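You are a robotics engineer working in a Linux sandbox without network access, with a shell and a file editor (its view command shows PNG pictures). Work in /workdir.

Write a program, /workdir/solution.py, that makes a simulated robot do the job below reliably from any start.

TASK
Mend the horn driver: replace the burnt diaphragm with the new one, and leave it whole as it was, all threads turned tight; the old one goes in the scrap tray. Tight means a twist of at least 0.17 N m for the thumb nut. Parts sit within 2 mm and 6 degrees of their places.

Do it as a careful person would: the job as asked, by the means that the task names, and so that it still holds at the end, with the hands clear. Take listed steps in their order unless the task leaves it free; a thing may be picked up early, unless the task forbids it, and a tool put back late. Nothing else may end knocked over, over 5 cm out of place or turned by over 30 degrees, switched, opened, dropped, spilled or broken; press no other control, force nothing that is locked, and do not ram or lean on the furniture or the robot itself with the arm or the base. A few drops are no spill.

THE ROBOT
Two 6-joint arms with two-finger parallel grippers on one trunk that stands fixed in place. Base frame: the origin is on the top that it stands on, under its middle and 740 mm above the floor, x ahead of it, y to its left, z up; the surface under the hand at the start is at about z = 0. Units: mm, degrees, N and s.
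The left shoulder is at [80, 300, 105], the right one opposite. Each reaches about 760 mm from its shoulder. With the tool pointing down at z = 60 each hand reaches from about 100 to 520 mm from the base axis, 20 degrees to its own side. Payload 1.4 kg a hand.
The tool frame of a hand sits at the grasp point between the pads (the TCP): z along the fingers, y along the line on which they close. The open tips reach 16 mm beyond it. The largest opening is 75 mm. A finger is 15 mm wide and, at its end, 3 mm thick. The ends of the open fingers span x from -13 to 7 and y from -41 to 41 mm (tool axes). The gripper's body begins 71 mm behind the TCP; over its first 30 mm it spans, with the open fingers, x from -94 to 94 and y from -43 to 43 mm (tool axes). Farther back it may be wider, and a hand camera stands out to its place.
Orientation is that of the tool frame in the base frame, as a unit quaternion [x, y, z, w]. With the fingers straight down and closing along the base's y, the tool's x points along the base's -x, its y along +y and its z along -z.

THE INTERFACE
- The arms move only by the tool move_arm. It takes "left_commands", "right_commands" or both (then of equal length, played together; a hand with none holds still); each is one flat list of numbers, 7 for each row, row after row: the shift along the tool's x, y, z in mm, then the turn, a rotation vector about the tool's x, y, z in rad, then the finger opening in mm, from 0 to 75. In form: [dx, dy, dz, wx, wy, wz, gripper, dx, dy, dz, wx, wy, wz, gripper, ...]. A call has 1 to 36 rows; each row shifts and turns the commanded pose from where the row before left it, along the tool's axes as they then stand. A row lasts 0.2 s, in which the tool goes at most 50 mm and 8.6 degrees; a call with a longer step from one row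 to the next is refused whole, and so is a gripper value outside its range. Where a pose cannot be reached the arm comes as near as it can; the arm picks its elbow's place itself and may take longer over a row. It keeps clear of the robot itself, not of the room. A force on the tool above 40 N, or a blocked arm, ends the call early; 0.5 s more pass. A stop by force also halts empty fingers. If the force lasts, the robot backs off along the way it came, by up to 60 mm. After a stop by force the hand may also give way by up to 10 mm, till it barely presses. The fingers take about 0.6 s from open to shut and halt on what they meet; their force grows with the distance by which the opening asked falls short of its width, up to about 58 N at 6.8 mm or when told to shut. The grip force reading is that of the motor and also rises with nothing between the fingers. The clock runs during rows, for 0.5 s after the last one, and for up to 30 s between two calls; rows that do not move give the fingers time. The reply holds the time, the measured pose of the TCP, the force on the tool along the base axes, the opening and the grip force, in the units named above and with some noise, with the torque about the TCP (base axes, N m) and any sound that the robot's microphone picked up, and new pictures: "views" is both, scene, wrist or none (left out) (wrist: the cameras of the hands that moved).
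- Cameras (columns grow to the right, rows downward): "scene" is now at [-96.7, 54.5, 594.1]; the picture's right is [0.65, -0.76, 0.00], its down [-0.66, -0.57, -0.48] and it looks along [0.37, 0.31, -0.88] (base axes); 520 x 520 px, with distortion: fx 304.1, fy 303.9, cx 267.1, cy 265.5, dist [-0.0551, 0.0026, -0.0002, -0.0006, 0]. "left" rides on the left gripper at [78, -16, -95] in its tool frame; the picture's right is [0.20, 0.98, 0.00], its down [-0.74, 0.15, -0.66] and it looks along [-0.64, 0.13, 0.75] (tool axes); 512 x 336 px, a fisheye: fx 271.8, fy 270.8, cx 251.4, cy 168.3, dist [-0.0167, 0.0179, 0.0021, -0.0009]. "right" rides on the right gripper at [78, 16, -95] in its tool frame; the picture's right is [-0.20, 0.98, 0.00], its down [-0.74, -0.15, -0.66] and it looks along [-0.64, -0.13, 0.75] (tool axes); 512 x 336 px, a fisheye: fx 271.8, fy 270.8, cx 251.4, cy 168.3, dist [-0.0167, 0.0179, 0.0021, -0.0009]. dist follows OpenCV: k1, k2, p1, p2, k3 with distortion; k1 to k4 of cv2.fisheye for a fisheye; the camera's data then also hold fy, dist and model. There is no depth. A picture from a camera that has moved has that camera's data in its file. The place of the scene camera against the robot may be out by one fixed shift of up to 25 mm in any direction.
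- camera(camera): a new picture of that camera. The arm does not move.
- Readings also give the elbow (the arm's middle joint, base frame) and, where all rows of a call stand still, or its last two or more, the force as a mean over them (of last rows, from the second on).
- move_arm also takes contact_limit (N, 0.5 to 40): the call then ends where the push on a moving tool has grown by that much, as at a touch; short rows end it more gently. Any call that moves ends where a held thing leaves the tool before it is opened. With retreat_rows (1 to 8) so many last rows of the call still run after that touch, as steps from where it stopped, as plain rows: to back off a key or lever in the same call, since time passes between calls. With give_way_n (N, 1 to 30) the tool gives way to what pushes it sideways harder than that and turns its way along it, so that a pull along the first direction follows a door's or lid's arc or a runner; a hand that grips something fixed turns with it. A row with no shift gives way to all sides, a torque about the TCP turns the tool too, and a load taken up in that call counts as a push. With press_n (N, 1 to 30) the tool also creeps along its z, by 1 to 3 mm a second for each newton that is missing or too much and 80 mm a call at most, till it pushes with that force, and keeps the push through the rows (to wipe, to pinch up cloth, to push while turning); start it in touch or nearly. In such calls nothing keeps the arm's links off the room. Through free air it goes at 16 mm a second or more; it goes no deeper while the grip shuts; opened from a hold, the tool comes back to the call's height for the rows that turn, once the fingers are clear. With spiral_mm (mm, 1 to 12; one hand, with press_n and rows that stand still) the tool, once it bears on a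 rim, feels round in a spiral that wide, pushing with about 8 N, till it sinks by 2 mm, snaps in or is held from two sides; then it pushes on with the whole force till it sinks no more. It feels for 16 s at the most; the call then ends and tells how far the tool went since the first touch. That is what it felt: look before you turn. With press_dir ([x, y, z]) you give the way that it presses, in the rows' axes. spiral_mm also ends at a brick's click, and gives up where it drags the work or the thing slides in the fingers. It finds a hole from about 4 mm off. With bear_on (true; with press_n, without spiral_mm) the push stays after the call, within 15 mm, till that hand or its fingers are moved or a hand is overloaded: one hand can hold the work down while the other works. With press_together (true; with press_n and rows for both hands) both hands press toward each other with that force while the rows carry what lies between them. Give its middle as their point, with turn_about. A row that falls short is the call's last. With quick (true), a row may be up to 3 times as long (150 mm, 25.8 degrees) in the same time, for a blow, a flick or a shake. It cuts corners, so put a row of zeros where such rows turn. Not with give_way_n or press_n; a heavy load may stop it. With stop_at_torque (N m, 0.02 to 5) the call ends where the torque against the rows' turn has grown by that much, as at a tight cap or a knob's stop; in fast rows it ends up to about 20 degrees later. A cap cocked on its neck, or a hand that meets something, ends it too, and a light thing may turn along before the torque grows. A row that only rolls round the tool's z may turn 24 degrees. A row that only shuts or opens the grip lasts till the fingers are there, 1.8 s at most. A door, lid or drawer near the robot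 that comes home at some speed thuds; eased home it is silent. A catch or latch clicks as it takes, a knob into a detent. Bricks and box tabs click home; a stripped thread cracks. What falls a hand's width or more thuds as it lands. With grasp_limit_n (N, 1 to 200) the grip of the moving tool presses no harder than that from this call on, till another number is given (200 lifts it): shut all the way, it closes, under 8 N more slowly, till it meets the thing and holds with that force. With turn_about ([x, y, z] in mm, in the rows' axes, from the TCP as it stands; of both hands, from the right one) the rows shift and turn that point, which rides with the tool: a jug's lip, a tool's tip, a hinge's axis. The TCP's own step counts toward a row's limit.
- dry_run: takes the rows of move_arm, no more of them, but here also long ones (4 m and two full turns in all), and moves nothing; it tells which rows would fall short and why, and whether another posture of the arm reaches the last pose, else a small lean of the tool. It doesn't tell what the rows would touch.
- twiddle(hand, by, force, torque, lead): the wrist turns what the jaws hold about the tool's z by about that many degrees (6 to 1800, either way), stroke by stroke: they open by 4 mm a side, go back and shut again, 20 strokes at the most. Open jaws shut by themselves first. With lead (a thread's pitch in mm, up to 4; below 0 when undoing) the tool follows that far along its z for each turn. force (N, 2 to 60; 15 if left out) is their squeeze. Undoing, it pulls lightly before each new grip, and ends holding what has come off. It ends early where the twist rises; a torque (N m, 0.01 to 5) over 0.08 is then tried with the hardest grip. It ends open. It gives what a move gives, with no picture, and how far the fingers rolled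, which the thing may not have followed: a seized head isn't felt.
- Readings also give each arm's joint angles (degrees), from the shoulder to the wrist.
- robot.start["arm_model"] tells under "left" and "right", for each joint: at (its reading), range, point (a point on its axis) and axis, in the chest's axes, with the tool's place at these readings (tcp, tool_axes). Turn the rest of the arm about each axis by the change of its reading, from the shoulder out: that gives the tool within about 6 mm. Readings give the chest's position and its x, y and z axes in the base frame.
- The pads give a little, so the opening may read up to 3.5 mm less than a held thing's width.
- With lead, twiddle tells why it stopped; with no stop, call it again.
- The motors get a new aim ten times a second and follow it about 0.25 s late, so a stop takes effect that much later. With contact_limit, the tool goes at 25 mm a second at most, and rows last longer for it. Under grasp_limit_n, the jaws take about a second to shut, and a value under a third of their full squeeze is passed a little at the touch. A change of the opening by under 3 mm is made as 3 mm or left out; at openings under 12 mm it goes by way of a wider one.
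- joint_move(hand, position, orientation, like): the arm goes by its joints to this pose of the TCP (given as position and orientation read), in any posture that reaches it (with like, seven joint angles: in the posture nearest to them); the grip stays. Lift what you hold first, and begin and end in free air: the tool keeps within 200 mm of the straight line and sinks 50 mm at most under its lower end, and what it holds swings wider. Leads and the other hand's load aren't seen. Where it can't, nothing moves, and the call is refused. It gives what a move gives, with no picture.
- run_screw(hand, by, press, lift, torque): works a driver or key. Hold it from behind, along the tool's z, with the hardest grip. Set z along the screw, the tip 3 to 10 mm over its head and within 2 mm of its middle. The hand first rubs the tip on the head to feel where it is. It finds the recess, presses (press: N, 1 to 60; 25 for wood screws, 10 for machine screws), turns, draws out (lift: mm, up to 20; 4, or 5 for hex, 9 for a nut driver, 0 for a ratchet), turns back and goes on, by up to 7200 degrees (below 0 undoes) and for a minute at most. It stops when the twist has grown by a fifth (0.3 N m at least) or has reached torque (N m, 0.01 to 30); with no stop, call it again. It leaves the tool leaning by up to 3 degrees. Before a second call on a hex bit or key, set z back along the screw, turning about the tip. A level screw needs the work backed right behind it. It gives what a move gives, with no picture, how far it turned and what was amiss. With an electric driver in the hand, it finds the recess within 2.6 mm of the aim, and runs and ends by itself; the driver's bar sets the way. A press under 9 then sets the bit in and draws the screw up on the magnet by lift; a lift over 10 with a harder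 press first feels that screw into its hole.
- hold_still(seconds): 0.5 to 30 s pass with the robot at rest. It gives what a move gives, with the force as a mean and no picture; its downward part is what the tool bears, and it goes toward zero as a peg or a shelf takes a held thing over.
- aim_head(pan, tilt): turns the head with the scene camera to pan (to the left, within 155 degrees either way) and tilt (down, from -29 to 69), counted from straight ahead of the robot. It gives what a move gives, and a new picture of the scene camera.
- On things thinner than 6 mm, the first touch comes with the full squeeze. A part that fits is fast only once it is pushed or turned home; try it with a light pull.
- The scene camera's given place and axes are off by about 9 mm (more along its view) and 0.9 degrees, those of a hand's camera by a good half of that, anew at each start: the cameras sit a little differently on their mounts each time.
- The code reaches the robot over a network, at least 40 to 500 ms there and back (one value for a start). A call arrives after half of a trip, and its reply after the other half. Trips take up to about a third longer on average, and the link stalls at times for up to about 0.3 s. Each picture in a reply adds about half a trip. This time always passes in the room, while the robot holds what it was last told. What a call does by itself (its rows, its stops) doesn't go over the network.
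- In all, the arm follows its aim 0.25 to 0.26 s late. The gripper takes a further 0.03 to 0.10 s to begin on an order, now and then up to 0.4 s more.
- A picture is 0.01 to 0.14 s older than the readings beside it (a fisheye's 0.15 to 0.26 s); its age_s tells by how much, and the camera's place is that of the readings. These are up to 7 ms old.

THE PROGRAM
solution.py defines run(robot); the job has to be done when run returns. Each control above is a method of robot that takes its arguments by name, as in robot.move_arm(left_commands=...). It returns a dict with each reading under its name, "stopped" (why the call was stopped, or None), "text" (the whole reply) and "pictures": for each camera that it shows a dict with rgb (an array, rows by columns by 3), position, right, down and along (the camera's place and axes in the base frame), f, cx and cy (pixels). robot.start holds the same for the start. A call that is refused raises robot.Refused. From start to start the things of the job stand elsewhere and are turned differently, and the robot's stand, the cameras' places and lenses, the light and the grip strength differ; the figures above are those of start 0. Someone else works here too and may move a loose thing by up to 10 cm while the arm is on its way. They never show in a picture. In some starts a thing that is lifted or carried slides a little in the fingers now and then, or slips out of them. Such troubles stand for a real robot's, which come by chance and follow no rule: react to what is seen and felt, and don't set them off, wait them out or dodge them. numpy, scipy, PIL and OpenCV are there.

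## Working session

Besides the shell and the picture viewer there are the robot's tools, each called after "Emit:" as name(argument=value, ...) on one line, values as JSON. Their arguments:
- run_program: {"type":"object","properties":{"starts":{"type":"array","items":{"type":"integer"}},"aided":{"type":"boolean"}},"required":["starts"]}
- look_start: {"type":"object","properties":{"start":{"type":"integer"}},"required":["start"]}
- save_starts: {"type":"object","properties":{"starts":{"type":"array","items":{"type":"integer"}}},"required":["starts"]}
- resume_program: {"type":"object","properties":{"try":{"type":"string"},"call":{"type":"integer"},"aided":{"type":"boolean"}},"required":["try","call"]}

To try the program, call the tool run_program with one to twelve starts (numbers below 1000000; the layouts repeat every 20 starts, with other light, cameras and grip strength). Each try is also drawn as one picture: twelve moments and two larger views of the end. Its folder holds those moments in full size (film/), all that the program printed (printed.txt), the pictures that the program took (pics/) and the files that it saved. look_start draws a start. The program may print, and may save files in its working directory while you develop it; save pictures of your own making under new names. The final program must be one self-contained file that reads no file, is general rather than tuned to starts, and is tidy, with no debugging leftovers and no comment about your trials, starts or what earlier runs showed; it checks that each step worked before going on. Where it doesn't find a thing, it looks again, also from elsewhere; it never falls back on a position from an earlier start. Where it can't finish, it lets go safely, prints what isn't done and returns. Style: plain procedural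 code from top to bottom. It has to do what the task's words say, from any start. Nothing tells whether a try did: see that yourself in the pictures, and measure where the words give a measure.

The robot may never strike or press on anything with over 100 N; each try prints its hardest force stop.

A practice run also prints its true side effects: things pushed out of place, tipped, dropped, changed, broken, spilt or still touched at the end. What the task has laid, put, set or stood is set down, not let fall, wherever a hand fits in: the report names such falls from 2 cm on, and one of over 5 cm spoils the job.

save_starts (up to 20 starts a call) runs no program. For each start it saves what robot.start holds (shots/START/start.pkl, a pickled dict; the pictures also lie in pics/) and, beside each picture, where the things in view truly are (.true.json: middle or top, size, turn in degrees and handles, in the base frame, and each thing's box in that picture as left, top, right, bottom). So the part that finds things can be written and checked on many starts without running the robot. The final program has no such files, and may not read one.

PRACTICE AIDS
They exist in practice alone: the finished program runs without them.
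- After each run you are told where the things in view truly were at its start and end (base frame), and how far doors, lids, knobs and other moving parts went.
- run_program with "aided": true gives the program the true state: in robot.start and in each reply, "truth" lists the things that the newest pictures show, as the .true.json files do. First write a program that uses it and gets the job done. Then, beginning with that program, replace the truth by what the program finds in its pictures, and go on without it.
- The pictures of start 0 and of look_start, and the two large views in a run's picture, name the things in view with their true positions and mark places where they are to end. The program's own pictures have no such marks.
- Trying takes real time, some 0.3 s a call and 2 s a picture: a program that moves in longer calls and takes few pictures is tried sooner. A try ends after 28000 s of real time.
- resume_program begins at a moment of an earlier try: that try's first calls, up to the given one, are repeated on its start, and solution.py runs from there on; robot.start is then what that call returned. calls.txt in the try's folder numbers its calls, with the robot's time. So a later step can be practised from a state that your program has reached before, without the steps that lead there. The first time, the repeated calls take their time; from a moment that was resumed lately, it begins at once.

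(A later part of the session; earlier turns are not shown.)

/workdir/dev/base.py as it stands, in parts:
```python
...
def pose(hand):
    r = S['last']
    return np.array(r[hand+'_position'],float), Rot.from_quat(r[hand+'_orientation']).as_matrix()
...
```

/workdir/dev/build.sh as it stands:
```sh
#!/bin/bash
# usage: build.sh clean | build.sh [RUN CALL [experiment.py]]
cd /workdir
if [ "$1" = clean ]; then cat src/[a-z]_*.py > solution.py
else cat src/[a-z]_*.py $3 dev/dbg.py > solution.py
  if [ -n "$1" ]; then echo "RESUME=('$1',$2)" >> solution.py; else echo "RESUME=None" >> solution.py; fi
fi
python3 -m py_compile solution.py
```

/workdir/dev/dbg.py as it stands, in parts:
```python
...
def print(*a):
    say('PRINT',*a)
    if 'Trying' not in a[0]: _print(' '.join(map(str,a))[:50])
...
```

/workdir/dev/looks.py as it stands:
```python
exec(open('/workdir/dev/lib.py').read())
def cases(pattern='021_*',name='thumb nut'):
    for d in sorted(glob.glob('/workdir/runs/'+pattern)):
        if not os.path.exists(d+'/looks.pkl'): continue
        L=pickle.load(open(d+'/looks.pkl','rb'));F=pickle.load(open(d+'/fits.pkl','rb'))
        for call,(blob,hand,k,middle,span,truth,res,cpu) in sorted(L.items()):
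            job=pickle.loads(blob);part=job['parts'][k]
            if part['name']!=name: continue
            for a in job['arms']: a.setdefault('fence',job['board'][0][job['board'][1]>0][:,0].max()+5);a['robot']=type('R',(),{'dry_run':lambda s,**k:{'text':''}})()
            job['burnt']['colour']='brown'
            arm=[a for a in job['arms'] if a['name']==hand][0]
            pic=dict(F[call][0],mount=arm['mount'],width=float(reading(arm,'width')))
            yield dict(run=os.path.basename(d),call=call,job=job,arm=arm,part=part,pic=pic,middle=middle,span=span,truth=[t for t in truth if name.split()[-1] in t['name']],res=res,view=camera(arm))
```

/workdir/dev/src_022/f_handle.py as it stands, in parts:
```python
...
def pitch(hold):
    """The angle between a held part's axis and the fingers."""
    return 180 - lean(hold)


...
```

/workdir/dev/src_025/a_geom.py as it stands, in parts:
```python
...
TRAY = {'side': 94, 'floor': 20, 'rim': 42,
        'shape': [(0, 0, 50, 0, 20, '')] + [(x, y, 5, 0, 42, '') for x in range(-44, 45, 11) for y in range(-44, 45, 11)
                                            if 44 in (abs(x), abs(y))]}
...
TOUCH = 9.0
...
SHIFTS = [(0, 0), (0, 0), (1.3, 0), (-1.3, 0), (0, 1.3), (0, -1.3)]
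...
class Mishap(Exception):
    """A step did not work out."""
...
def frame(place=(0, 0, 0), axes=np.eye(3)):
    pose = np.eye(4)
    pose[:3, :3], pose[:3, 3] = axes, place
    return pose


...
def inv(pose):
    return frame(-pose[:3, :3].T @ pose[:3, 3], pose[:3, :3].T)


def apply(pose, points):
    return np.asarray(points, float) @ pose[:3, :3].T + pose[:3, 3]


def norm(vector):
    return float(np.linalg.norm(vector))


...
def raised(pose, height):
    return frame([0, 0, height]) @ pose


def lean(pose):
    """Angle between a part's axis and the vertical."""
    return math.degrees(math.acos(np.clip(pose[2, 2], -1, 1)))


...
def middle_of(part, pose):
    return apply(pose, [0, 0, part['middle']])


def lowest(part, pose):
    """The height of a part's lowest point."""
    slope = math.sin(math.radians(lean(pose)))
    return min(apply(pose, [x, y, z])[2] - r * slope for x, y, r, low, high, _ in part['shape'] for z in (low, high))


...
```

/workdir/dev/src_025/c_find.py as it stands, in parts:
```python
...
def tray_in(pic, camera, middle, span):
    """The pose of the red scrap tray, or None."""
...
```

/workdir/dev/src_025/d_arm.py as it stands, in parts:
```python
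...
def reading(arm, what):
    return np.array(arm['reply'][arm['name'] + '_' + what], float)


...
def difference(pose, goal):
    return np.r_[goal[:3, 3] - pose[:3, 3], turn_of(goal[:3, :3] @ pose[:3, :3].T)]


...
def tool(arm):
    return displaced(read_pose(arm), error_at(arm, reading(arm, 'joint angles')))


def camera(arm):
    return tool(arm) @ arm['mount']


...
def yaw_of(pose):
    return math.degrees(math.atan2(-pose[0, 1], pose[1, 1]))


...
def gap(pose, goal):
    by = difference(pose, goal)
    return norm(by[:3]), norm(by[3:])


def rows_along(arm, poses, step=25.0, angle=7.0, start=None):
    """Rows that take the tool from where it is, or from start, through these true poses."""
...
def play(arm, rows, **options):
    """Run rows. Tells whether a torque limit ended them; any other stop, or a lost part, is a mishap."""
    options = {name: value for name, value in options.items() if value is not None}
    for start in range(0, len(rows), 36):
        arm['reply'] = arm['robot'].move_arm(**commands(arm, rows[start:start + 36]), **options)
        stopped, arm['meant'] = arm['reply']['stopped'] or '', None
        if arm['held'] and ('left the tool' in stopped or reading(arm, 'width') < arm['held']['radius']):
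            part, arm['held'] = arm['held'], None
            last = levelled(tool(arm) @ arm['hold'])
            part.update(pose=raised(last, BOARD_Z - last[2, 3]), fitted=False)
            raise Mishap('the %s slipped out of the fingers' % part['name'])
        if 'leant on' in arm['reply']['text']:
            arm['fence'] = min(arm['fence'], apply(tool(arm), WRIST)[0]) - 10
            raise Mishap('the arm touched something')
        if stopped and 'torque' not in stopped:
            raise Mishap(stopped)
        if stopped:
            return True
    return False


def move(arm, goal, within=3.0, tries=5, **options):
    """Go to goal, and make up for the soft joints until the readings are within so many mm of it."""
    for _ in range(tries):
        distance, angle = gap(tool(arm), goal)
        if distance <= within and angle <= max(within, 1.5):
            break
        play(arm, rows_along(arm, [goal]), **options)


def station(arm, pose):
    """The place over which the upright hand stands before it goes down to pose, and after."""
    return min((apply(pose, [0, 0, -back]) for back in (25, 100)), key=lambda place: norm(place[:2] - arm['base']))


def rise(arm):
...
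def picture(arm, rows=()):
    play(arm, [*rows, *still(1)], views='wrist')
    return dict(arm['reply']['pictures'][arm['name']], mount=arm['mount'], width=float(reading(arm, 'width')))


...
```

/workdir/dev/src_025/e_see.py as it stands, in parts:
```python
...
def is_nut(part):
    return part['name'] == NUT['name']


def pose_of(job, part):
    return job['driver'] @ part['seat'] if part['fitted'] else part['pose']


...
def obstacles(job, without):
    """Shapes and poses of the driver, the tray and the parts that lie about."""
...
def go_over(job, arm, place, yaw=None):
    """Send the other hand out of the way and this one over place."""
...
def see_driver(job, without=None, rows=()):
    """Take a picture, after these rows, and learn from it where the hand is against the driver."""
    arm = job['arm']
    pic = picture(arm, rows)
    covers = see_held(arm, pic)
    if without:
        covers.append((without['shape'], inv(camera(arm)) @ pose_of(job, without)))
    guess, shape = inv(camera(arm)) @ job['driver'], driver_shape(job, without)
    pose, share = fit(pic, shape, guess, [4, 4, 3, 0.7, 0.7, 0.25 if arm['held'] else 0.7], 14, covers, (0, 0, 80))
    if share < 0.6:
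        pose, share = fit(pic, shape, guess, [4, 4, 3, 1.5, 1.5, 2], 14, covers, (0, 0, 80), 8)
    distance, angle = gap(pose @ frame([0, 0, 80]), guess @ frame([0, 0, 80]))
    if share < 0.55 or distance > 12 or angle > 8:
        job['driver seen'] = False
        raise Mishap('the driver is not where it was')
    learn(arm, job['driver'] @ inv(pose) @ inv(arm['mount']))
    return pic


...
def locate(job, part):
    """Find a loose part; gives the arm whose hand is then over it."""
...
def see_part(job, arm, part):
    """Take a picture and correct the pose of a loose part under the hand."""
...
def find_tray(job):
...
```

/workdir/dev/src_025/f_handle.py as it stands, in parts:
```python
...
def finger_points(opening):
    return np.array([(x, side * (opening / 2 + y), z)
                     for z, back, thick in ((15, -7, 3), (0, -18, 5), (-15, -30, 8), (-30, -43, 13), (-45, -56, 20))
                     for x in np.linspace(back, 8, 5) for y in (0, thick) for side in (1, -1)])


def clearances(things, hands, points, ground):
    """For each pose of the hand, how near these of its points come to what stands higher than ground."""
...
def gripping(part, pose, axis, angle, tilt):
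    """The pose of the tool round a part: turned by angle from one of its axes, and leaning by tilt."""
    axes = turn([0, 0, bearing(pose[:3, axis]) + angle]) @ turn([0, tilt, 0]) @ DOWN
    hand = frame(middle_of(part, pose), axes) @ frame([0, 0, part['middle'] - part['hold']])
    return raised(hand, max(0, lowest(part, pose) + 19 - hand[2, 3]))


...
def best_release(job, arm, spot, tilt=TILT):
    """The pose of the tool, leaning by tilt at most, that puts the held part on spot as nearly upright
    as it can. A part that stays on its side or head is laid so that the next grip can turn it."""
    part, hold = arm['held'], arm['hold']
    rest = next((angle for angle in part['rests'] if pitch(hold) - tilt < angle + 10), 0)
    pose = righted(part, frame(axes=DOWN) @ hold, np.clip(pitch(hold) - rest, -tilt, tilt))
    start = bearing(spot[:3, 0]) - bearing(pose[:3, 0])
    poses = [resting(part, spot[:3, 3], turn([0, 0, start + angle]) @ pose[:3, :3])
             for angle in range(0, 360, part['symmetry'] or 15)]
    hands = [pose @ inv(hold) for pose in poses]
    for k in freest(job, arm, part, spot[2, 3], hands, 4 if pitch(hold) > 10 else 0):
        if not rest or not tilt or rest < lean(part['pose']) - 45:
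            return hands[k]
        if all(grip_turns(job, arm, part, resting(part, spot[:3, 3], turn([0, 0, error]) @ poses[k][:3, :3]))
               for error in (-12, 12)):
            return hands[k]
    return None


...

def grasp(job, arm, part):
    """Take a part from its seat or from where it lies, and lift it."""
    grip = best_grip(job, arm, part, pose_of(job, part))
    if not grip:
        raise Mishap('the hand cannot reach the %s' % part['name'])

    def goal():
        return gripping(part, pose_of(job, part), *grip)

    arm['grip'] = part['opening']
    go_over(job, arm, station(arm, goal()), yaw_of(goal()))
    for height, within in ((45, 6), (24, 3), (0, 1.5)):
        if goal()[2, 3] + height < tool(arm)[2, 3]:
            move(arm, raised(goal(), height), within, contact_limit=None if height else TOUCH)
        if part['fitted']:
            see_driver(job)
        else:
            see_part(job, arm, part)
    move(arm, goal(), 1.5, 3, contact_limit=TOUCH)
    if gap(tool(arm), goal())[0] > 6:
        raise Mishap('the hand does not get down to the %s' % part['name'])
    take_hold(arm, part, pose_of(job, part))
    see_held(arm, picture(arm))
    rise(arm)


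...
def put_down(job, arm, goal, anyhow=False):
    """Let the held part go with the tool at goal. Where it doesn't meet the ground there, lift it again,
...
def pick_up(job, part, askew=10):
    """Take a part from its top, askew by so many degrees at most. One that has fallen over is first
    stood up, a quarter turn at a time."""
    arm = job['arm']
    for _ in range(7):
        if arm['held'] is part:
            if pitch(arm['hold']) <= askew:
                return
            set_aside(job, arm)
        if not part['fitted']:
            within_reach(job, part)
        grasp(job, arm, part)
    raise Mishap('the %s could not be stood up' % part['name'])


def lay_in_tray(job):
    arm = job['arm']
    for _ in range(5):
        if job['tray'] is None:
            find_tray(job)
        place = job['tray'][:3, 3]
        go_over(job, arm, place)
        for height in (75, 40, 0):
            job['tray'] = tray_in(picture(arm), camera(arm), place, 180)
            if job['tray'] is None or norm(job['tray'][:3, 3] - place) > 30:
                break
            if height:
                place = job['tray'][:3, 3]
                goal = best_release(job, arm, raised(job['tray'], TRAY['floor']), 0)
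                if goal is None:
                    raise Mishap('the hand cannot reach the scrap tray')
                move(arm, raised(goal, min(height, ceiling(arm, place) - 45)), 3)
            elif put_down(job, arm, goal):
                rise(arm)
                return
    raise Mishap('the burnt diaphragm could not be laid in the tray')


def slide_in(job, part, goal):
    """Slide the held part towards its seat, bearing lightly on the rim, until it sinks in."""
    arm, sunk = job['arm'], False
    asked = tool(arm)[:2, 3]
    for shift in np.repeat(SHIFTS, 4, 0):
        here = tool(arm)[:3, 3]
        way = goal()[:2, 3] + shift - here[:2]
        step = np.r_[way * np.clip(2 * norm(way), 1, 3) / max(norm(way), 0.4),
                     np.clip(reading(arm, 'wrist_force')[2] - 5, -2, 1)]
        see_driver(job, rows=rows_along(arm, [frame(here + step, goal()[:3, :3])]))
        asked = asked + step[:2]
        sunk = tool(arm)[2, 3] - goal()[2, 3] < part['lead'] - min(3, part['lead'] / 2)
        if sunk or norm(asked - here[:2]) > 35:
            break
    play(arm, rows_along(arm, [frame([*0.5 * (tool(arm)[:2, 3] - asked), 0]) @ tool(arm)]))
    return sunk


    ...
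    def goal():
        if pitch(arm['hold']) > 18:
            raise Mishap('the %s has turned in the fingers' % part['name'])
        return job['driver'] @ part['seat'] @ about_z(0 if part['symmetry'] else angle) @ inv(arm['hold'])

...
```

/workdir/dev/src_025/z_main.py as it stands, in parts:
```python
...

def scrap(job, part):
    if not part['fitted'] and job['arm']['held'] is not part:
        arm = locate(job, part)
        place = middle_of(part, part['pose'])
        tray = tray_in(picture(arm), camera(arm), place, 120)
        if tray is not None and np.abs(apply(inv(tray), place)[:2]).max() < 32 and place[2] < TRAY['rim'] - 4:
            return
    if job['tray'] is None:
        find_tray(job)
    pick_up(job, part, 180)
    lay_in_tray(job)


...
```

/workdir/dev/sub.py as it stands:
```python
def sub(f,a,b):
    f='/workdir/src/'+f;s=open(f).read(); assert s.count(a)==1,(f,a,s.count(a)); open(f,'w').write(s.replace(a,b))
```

```bash
cd /workdir && python3 - <<'E'
exec(open('dev/sub.py').read())
# 1
sub('e_see.py',"if share < 0.55 or distance > 12 or angle > 8:","if share < 0.4 or distance > 12 or angle > 8:")
# 2
sub('f_handle.py','''    """Slide the held part towards its seat, bearing lightly on the rim, until it sinks in."""
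    arm, sunk = job['arm'], False
    asked = tool(arm)[:2, 3]
    for shift in np.repeat(SHIFTS, 4, 0):
        here = tool(arm)[:3, 3]
        way = goal()[:2, 3] + shift - here[:2]
        step = np.r_[way * np.clip(2 * norm(way), 1, 3) / max(norm(way), 0.4),
                     np.clip(reading(arm, 'wrist_force')[2] - 5, -2, 1)]
        see_driver(job, rows=rows_along(arm, [frame(here + step, goal()[:3, :3])]))
        asked = asked + step[:2]
        sunk = tool(arm)[2, 3] - goal()[2, 3] < part['lead'] - min(3, part['lead'] / 2)
        if sunk or norm(asked - here[:2]) > 35:
            break
''','''    """Slide the held part towards its seat, bearing lightly on the rim, until it sinks in.
    A nut keeps its lean meanwhile."""
    arm, sunk, nut = job['arm'], False, is_nut(part)
    asked, rim = tool(arm)[:2, 3], reading(arm, 'position')[2]
    for shift in np.repeat(SHIFTS, 4, 0):
        here = tool(arm)
        way = difference(here @ arm['hold'], goal() @ arm['hold'])[:2] + shift
        step = np.r_[way * np.clip(2 * norm(way), 1, 3) / max(norm(way), 0.4),
                     np.clip(reading(arm, 'wrist_force')[2] - 5, -2, 1)]
        see_driver(job, rows=rows_along(arm, [frame(here[:3, 3] + step, (here if nut else goal())[:3, :3])]))
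        asked = asked + step[:2]
        sunk = (tool(arm)[2, 3] - goal()[2, 3] < part['lead'] - min(3, part['lead'] / 2)
                or nut and reading(arm, 'position')[2] < rim - 1.4)
        if sunk or norm(asked - here[:2, 3]) > 35:
            break
''')
# 3
sub('d_arm.py','''    """Go to goal, and make up for the soft joints until the readings are within so many mm of it."""
    for _ in range(tries):
        distance, angle = gap(tool(arm), goal)
        if distance <= within and angle <= max(within, 1.5):
''','''    """Go to goal, and make up for the soft joints until the readings are within so many mm of it,
    or the tool bears on something in its way."""
    for _ in range(tries):
        distance, angle = gap(tool(arm), goal)
        blocked = reading(arm, 'wrist_force')[2] > 14 and goal[2, 3] < tool(arm)[2, 3]
        if blocked or distance <= within and angle <= max(within, 1.5):
''')
sub('f_handle.py','''                     for z, back, thick in ((15, -7, 3), (0, -18, 5), (-15, -30, 8), (-30, -43, 13), (-45, -56, 20))
''','''                     for z, back, thick in ((15, -7, 3), (0, -18, 5), (-15, -30, 8), (-30, -43, 13), (-42, -56, 20),
                                            (-48, -90, 20))
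''')
E
W=150 dev/log.sh 025_start1035 96 112 | grep -v "fit n" | cut -c1-150; python3 dev/rec.py 025_start1035 | cut -c1-900
```

```text
[96]   . move l 6 [-2.0,-47.0,-1.0] 39 g29  t 150.3 [254.3,66.6,146.5] F [-0.2,0.8,-0.4] M [0.01,-0.01,0.01] w 29.9 0.0 j [80.0,53.6] FORCED: the held
[96] !! FORCED: the held thing left the tool heard: thud
[96]   truth ['thumb nu 232,38,28 t86 y-18']
[96] PRINT Trying again: the thumb nut slipped out of the fingers
[97]   . move l 2 [0.0,0.0,0.0] 0 g43 grasp=200 t 151.5 [253.5,66.0,146.4] F [-1.3,1.0,-0.9] M [0.03,-0.03,0.03] w 43.9 0.0 j [80.0,53.3]  
[98]   . move l 11 [-4.6,0.2,8.2] 66 g43  t 154.3 [257.3,65.4,138.3] F [-1.7,1.8,-1.2] M [-0.07,-0.01,-0.01] w 43.9 0.0 j [81.6,-5.5]  
[99]   . move l 1 [0.0,0.0,0.0] 0 g43 views=wrist t 155.1 [257.4,65.3,138.3] F [-1.0,1.4,-1.4] M [0.03,0.03,0.02] w 43.9 0.1 j [81.5,-5.5]  
[99] <part_in left thumb nut -> [227.3,27.5,32.5]/89
[100]   . move l 2 [-15.5,-43.9,1.8] 8 g43  t 159.7 [227.6,29.3,137.0] F [-0.8,2.8,-2.2] M [-0.02,-0.01,0.04] w 43.9 0.1 j [82.5,-6.0]  
[101]   . move l 1 [0.0,0.0,0.0] 0 g43 views=wrist t 160.5 [227.7,28.3,136.6] F [-1.0,1.9,-0.8] M [0.0,0.01,0.01] w 43.9 0.1 j [82.4,-6.0]  
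[101] <part_in left thumb nut -> [227.4,25.9,29.5]/90
[101] <locate thumb nut -> left
[101] grasp left thumb nut [227.4,25.9,29.5]/90 grip [2,180.0,0]
[102]   . move l 9 [11.4,8.1,-1.1] 51 g40  t 166.2 [237.6,40.2,137.0] F [1.0,-1.9,1.2] M [0.05,-0.02,0.05] w 39.8 0.0 j [82.1,-54.0]  
[103]   . move l 3 [-0.3,0.2,52.7] 0 g40  t 167.4 [236.4,38.2,87.4] F [0.3,-0.2,0.6] M [0.03,0.05,0.0] w 39.8 0.0 j [69.3,-54.1]  
[104]   . move l 1 [0.0,0.0,0.0] 0 g40 views=wrist t 168.2 [236.3,38.3,87.4] F [1.6,-0.8,1.2] M [0.03,0.03,-0.02] w 39.8 0.1 j [69.3,-54.1]  
[105]   . move l 1 [1.8,-0.7,24.1] 0 g40  t 169.1 [235.7,40.4,74.6] F [-0.2,-1.2,8.7] M [-0.06,-0.16,-0.01] w 39.8 0.0 j [66.4,-54.0]  
[105]   truth ['thumb nu 232,38,28 t87 y-18']
[106]   . move l 1 [-0.1,0.5,11.3] 0 g40  t 169.9 [235.8,41.1,73.9] F [-2.2,-1.8,15.4] M [0.0,-0.24,-0.03] w 39.5 0.1 j [65.9,-54.0]  
[106]   truth ['driver b 271,105,79 t0 y-90','thumb nu 232,39,28 t87 y-19']
[107]   . move l 1 [-0.8,0.6,10.6] 0 g40  t 170.9 [235.4,40.9,72.8] F [-4.1,0.3,18.5] M [0.01,-0.36,0.0] w 39.5 0.1 j [65.5,-53.2]  
[107]   truth ['thumb nu 232,39,28 t88 y-20']
[108]   . move l 1 [-0.5,0.8,9.5] 0 g40  t 171.7 [235.4,40.8,72.4] F [-4.9,0.1,22.9] M [0.0,-0.4,0.03] w 39.5 0.1 j [65.4,-53.2]  
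[109]   . move l 1 [-0.4,0.8,9.1] 0 g40  t 172.5 [235.1,40.8,69.3] F [-5.8,1.5,26.2] M [-0.09,-0.5,0.0] w 39.5 0.0 j [65.6,-53.3]  
[109]   truth ['thumb nu 232,39,28 t89 y-21']
[110]   . move l 1 [0.0,0.0,0.0] 0 g40 views=wrist t 173.3 [235.1,40.9,69.3] F [-5.8,0.1,25.6] M [-0.04,-0.53,0.03] w 39.5 0.1 j [65.6,-53.3]  
[110]   truth ['thumb nu 231,39,28 t90 y-22']
[111]   . move l 2 [-0.5,1.7,30.0] 0 g40 conta=9.0 t 174.9 [235.0,42.9,74.4] F [-0.3,-0.4,0.9] M [0.06,-0.01,0.03] w 39.8 0.0 j [66.4,-53.2] stopped i
[111] !! stopped in row 2 (left hand): the force on the tool changed by as much as was asked; the commanded pose now lies on the row's line,as far alo
[111]   truth ['driver b 271,105,80 t0 y-90']
[111] PRINT Trying again: stopped in row 2 (left hand): the force on the tool changed by as much as was asked; the commanded pose now lies on the row'
[112]   . move l 4 [-1.3,-3.1,-63.1] 0 g40  t 176.3 [230.9,43.1,125.8] F [-1.1,1.8,-2.6] M [-0.03,-0.06,-0.01] w 39.8 0.1 j [79.8,-53.4]  
96 T['nut 232,38,28 t86 y-18'] | 96 ** the nut slipped out of the fingers | 99 in nut>[227,27,32]/89 | 101 in nut>[227,25,29]/90 | 101 grasp nut [227,25,29]/90 grip [2,180,0] | 111 !! stopped in row 2 (hand): the force on the tool changed by as much as was asked; the com | 111 ** stopped in row 2 (hand): the force on the tool changed by as much as was asked; the com | 116 in nut>[226,27,28]/90 | 116 grasp nut [226,27,28]/90 grip [2,180,0] | 124 !! stopped in row 1 (hand): the force on the tool passed its limit at 47 N (the readings a | 124 ** stopped in row 1 (hand): the force on the tool passed its limit at 47 N (the readings a | 128 in nut>[226,27,28]/90 | 128 grasp nut [226,27,28]/90 grip [2,180,0] | 136 !! stopped in row 1 (hand): the force on the tool passed its limit at 46 N (the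 readings a | 136 ** stopped in row 1 (hand): the force on the tool passed its limit at 46 N (the readin
```

```bash
cd /workdir && cat runs/02[345]_*/log.txt | grep -o "stopped in row.*" | sed 's/[0-9]\+/N/g; s/(left hand)//; s/(right hand)//' | cut -c1-130 | sort | uniq -c | sort -rn | head; grep -n "contact_limit\|TOUCH" src/*.py
```

```text
     52 stopped in row N : the torque grew by the amount asked; the commanded pose is now the measured one stopped in row N (left hand): t
     28 stopped in row N : the force on the tool passed its limit at N N (the readings are from after the stop); the commanded pose is now
     24 stopped in row N : the held thing left the tool; the commanded pose is now the measured one stopped in row N (left hand): the held
     24 stopped in row N : the force on the tool changed by as much as was asked; the commanded pose now lies on the row's line, as far al
      5 stopped in row N : the torque grew by the amount asked; the commanded pose is now the measured one stops so far: N | stopped in ro
      4 stopped in row N : the arm was blocked; the commanded pose is now the measured one the left forearm leant on something, up to N N 
      4 stopped in row N : the arm was blocked; the commanded pose is now the measured one
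      2 stopped in row N : the held thing left the tool; the commanded pose is now the measured one
      2 stopped in row N : the arm was blocked; the commanded pose is now the measured one left hand out of reach, approached as far as th
      2 stopped in row N : the arm was blocked (forearm on something outside); the commanded pose is now the measured one the left forearm
src/a_geom.py:41:TOUCH = 9.0
src/f_handle.py:117:            move(arm, raised(goal(), height), within, contact_limit=None if height else TOUCH)
src/f_handle.py:122:    move(arm, goal(), 1.5, 3, contact_limit=TOUCH)
src/g_nuts.py:26:    move(arm, goal, 2, contact_limit=TOUCH)
```

```bash
cd /workdir && python3 - <<'E'
exec(open('dev/sub.py').read())
sub('d_arm.py','''    """Run rows. Tells whether a torque limit ended them; any other stop, or a lost part, is a mishap."""''',
'''    """Run rows. Tells whether a limit that was asked for ended them; any other stop, or a lost part, is a mishap."""''')
sub('d_arm.py',"if stopped and 'torque' not in stopped:","if stopped and 'asked' not in stopped:")
sub('d_arm.py','''    or the tool bears on something in its way."""''','''    or the tool bears on something in its way. Tells whether a limit that was asked for ended that."""''')
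sub('d_arm.py','''        play(arm, rows_along(arm, [goal]), **options)

''','''        if play(arm, rows_along(arm, [goal]), **options):
            return True
    return False

''')
sub('g_nuts.py','''    move(arm, goal, 2, contact_limit=TOUCH)
''','''    if move(arm, goal, 2, contact_limit=TOUCH):
        raise Mishap('the fingers do not get round the nut')
''')
sub('f_handle.py','''    hand = frame(middle_of(part, pose), axes) @ frame([0, 0, part['middle'] - part['hold']])
''','''    lengthwise = axes[:, 1] @ pose[:3, 2] * (part['hold'] / 2 - part['middle'])
    hand = frame(middle_of(part, pose), axes) @ frame([0, lengthwise, part['middle'] - part['hold']])
''')
sub('f_handle.py','''def grasp(job, arm, part):
''','''def way_in(job, part, goal):
    """The level shift across the fingers with which the hand has most room to come down beside a part."""
    shifts = [frame(np.cross(goal[:3, 1], [0, 0, by])) for by in (0, 6, -6, 12, -12, 18, -18)]
    room = clearances(obstacles(job, part), [shift @ goal for shift in shifts], finger_points(part['opening']),
                      lowest(part, pose_of(job, part)))
    return shifts[0 if part['fitted'] else np.argmax(np.minimum(room, 8))]


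def grasp(job, arm, part):
''')
sub('f_handle.py','''    arm['grip'] = part['opening']
    go_over(job, arm, station(arm, goal()), yaw_of(goal()))
    for height, within in ((45, 6), (24, 3), (0, 1.5)):
        if goal()[2, 3] + height < tool(arm)[2, 3]:
            move(arm, raised(goal(), height), within, contact_limit=None if height else TOUCH)
        if part['fitted']:
            see_driver(job)
        else:
            see_part(job, arm, part)
    move(arm, goal(), 1.5, 3, contact_limit=TOUCH)
    if gap(tool(arm), goal())[0] > 6:
        raise Mishap('the hand does not get down to the %s' % part['name'])
    take_hold''','''    def ease_to(pose, tries):
        move(arm, pose, 1.5, tries, contact_limit=TOUCH)
        if gap(tool(arm), pose)[0] > 8:
            raise Mishap('the hand does not get down to the %s' % part['name'])

    arm['grip'], aside = part['opening'], way_in(job, part, goal())
    go_over(job, arm, station(arm, goal()), yaw_of(goal()))
    for height, within in ((45, 6), (24, 3), (0, 0)):
        if not height:
            ease_to(aside @ goal(), 5)
        elif goal()[2, 3] + height < tool(arm)[2, 3]:
            move(arm, aside @ raised(goal(), height), within)
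        if part['fitted']:
            see_driver(job)
        else:
            see_part(job, arm, part)
    ease_to(goal(), 4)
    take_hold''')
sub('f_handle.py',"4 if pitch(hold) > 10 else 0):","4 if pitch(hold) > 10 and tilt else 0):")
sub('f_handle.py','''    arm = job['arm']
    for _ in range(5):
        if job['tray'] is None:
            find_tray(job)
        place = job['tray'][:3, 3]''','''    arm, misses = job['arm'], 0
    for _ in range(6):
        if job['tray'] is None:
            find_tray(job)
        place = job['tray'][:3, 3]''')
sub('f_handle.py','''            elif put_down(job, arm, goal):
                rise(arm)
                return
''','''            elif put_down(job, arm, goal, misses > 0):
                rise(arm)
                return
            else:
                misses += 1
''')
sub('z_main.py','''def scrap(job, part):
    if not part['fitted'] and job['arm']['held'] is not part:
        arm = locate(job, part)
        place = middle_of(part, part['pose'])
        tray = tray_in(picture(arm), camera(arm), place, 120)
        if tray is not None and np.abs(apply(inv(tray), place)[:2]).max() < 32 and place[2] < TRAY['rim'] - 4:
            return
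    if job['tray'] is None:
        find_tray(job)
    pick_up(job, part, 180)
    lay_in_tray(job)
''','''def in_tray(job, part):
    """Find a loose part, and tell whether it lies in the tray."""
    arm = locate(job, part)
    place = middle_of(part, part['pose'])
    tray = tray_in(picture(arm), camera(arm), place, 120)
    return tray is not None and np.abs(apply(inv(tray), place)[:2]).max() < 32 and place[2] < TRAY['rim'] - 2


def scrap(job, part):
    if not part['fitted'] and job['arm']['held'] is not part and in_tray(job, part):
        return
    if job['tray'] is None:
        find_tray(job)
    pick_up(job, part, 180)
    lay_in_tray(job)
    if not in_tray(job, part):
        raise Mishap('the burnt diaphragm is not in the tray')
''')
E
cat > /tmp/k2.py <<'E'
exec(open('/workdir/dev/looks.py').read())
for c in cases('02[1345]_*','burnt diaphragm'):
    t=[t for t in c['truth'] if 'burnt' in t['name']];tr=c['job']['tray']
    if t and tr is not None and norm(np.array(t[0]['centre'][:2])-tr[:2,3])<45:
        print(c['run'],c['call'],np.round(t[0]['centre']),t[0]['tilt'],None if c['res'] is None else (np.round(middle_of(c['part'],c['res'])),int(lean(c['res']))))
E
python3 /tmp/k2.py; sed -n 1,157p src/c_find.py
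```

```text
# ---------------------------------------------------------------- finding things in a picture

def plan_view(pic, camera, middle, span, z, step):
    """The picture laid flat on the level z: its grid of places, their tones and which are in sight."""
    ticks = np.arange(-span, span + 0.1, step)
    grid = np.stack(np.broadcast_arrays(middle[0] + ticks, middle[1] + ticks[:, None], z), -1)
    points = apply(inv(camera), grid)
    seen = in_sight(pic, points.reshape(-1, 3)).reshape(grid.shape[:2])
    return grid, sample(tone(pic), project(pic, points)), seen


def tint(pic, tones, colour):
    """How much these tones of the picture have the named colour, 0 to 1."""
    red, green, blue = np.moveaxis(np.log(tones), -1, 0)
    usual = np.log(np.median(tone(pic)[::4, ::4], (0, 1)))
    warmth = red - blue - usual[0] + usual[2]
    amount = {'blue': np.minimum(blue - red - 0.3, 3 * (green - red)),
              'red': np.minimum(red - green - 0.25, red - blue - 0.02),
              'brass': np.minimum(2 * red - green - blue - 0.12, 0.65 - red + green),
              'bright': red - usual[1] - 0.05,
              'brown': np.min([usual[1] - green - 0.3, 2 * warmth - 0.16, 0.65 - red + green], 0)}[colour]
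    return np.clip(amount / 0.2, 0, 1)


def cell_offsets(reach):
    ticks = np.arange(-math.ceil(reach), math.ceil(reach) + 1)
    return ticks + 1j * ticks[:, None]


def blend(values, weights):
    return cv2.filter2D(values.astype(float), -1, weights.astype(float), borderType=cv2.BORDER_CONSTANT)


def likely_places(pic, camera, part, foot, middle, span):
    """Where a part may be on the level foot, within span of middle: circles, then patches of its colour."""
    step = min(part['radius'] / 10, 3.0)
    grid, tones, seen = plan_view(pic, camera, middle, span + part['radius'], foot + part['top'], step)
    offsets = cell_offsets(15 * max(part['radius'] / step / 10, 1))
    away = np.abs(offsets) * step / part['radius']
    slope = cv2.Sobel(tones, -1, 1, 0) / 8 + 1j * cv2.Sobel(tones, -1, 0, 1) / 8
    field = (slope ** 2).sum(2) / ((np.abs(slope) ** 2).sum(2) + 25) * seen
    ring = np.exp(-0.5 * ((away - 1) * part['radius'] / (0.6 * step + 0.02 * part['radius'])) ** 2)
    ring = ring / ring.sum() * np.exp(2j * np.angle(offsets))
    inside, outside = away < 0.95, (away > 1.2) & (away < 1.5)
    roundness = np.maximum(blend(field.real, ring.real) + blend(field.imag, ring.imag), 0)
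    contrast = blend(tint(pic, tones, part['colour']) * seen, inside / inside.sum() - outside / outside.sum())
    return [[np.r_[grid[cell][:2], foot] for cell, value in peaks(merit, part['radius'] / step, count) if value > 0.08]
            for merit, count in ((roundness ** 2 * (0.3 + contrast), 3), (0.3 * contrast, 5 + 5 * (step < 2)))]


def coloured(pic, part, pose, covers):
    """How much of a part at pose (camera frame) is in sight and has that part's colour."""
    spots = cell_offsets(6).ravel() * part['radius'] / 6
    spots = spots[np.abs(spots) < 0.92 * part['radius']]
    points = apply(pose, np.c_[spots.real, spots.imag, np.full(len(spots), (part['top'] + part['middle']) / 2)])
    seen = in_sight(pic, points)
    for cover, where in covers:
        seen &= ~behind_drums(apply(inv(where), points), inv(where)[:3, 3], cover, 1.5)
    return float((tint(pic, sample(tone(pic), project(pic, points)), part['colour']) * seen).mean())


def silhouettes(pic, poses, covers, reach):
    """Match a nut's silhouette to the brass in the picture, for poses (camera frame) that are all at one
    place. Gives how well each matches, 0 to 1, and that pose, shifted by up to reach mm."""
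    middle = np.mean([apply(pose, [0, 0, 14]) for pose in poses], 0)
    across = np.cross([0, 1, 0], middle) / norm(np.cross([0, 1, 0], middle))
    cells, rim = cell_offsets(36 + reach / 0.6)[..., None] * 0.6, math.ceil(reach / 0.6)
    points = middle + cells.real * across + cells.imag * np.cross(middle / norm(middle), across)
    flat = points.reshape(-1, 3)
    seen = in_sight(pic, flat)
    brass = tint(pic, sample(tone(pic), project(pic, points)), 'brass')
    brass = np.maximum(brass, binary_fill_holes(brass > 0.6)).ravel() * seen
    for cover, where in covers:
        another = cover == NUT['shape']
        clear = ~behind_drums(apply(inv(where), flat * (1.3 if another else 0.97)), inv(where)[:3, 3], cover, 1.5)
        seen, brass = seen & clear, brass * clear if another else brass
    seen, brass = (image.reshape(points.shape[:2]).astype(np.float32) for image in (seen, brass))
    beyond, matches = 1.5 * points[rim:-rim, rim:-rim].reshape(-1, 3), []
    for pose in poses:
        inside = behind_drums(apply(inv(pose), beyond), inv(pose)[:3, 3], NUT['shape'][1:], 0)
        inside = inside.reshape(73, 73).astype(np.float32)
        border = cv2.dilate(inside, cv2.getStructuringElement(cv2.MORPH_ELLIPSE, (17, 17))) - inside
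        both, shown, spilt = (cv2.matchTemplate(image, mask, cv2.TM_CCORR)
                              for image, mask in ((brass * seen, inside), (seen, inside), (brass, border)))
        ((v, u), merit), = peaks(2 * both / (0.7 * shown + 0.3 * inside.sum() + both + spilt), 1, 1)
        matches.append((merit, frame(points[v + 36, u + 36] - middle) @ pose))
    return matches


def roughness(pic, pose):
    """How far the top of a nut at pose (camera frame) is from looking plain, 0 to 1."""
    spots = cell_offsets(7).ravel()
    spots = spots[np.abs(spots) < 7.5]
    points = apply(pose, np.c_[spots.real, spots.imag, np.full(len(spots), 26.2)])
    seen = in_sight(pic, points)
    if pose[:3, 2] @ points[0] > -0.5 * norm(points[0]) or seen.mean() < 0.6:
        return 0.3
    logs = np.log(sample(tone(pic), project(pic, points[seen])))
    ramp = np.c_[np.ones(len(spots)), spots.real, spots.imag][seen]
    return float(np.clip(np.std(logs - ramp @ np.linalg.lstsq(ramp, logs, rcond=None)[0]) / 0.05 - 1, 0, 1))


def nuts_among(pic, groups, covers, reach):
    """The poses (camera frame) in which a nut is seen, the best first. Each group lists, for one place,
    the kinds of posture as (how unlikely it is, its poses)."""
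    def sights(pose):
        return [(pic, *visible_outline(pic, NUT['shape'], pose, covers))]

    options, found = [], []
    for kinds in groups:
        matches = iter(silhouettes(pic, [pose for _, poses in kinds for pose in poses], covers, reach))
        options += [(*max(itertools.islice(matches, len(poses)), key=first), doubt) for doubt, poses in kinds]
    for match, guess, doubt in sorted(options, key=lambda option: option[2] - option[0])[:16]:
        if match > 0.75:
            pose, share = align(sights, guess, [2, 2, 3, 3, 3, 3], (0, 0, 14), (3, 2, 2))
            found.append((match + 0.15 * share - 0.1 * roughness(pic, pose) - doubt, pose))
    return [pose for merit, pose in sorted(found, key=first, reverse=True) if merit > 0.91]


def in_view(pic, shape, pose, covers):
    """The share of a shape's outline that nothing hides."""
    eye = inv(pose)[:3, 3]
    facing = ~behind_drums(outline(shape, eye)[0], eye, shape, -0.3)
    return len(visible_outline(pic, shape, pose, covers)[0]) / facing.sum()


def tray_in(pic, camera, middle, span):
    """The pose of the red scrap tray, or None."""
    grid, tones, seen = plan_view(pic, camera, middle, span, TRAY['rim'] - 6, 3.0)
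    red = tint(pic, tones, 'red')
    offsets, best = cell_offsets(TRAY['side'] / 3) * 3, (0.25, None)
    for angle in np.radians(np.arange(0, 90, 7.5)):
        turned = offsets * np.exp(1j * angle)
        square = np.maximum(np.abs(turned.real), np.abs(turned.imag)) < TRAY['side'] / 2 + 2
        (cell, value), = peaks(blend((1.5 * red - 0.5) * seen, square / square.sum()), 1, 1)
        if value > best[0]:
            best = value, frame([*grid[cell][:2], 0]) @ about_z(-math.degrees(angle))
    return best[1]


def bare_board(pic, camera, driver, shape):
    """A grid of places round the driver, and which of them are bare board."""
    grid, tones, seen = plan_view(pic, camera, driver[:3, 3], 300, BOARD_Z, 3.0)
    logs = np.log(tones)
    edges = np.sqrt((cv2.Sobel(logs, -1, 1, 0) ** 2 + cv2.Sobel(logs, -1, 0, 1) ** 2).sum(2)) / 8
    hues = cv2.blur(logs - logs.mean(2, keepdims=True), (3, 3))
    places = apply(inv(driver), grid)
    hidden = behind_drums(places.reshape(-1, 3), (inv(driver) @ camera)[:3, 3], shape, 10).reshape(seen.shape)
    smooth = seen & (edges < 0.05) & ~hidden
    usual = np.median(hues[smooth & (np.linalg.norm(places[..., :2], axis=2) < 150)], 0)
    bare = (hidden | smooth & (np.linalg.norm(hues - usual, axis=2) < 0.045)).astype(np.uint8)
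    reached = hidden.astype(np.uint8)
    for _ in range(70):
        reached = cv2.dilate(reached, cv2.getStructuringElement(cv2.MORPH_CROSS, (3, 3))) * bare
    return grid[..., :2], cv2.morphologyEx(reached, cv2.MORPH_CLOSE, np.ones((3, 3)))
```

```bash
cd /workdir && dev/build.sh && python3 dev/lint.py; rm -rf dev/src_026; cp -r src dev/src_026
```

```text
unused [] long []
```

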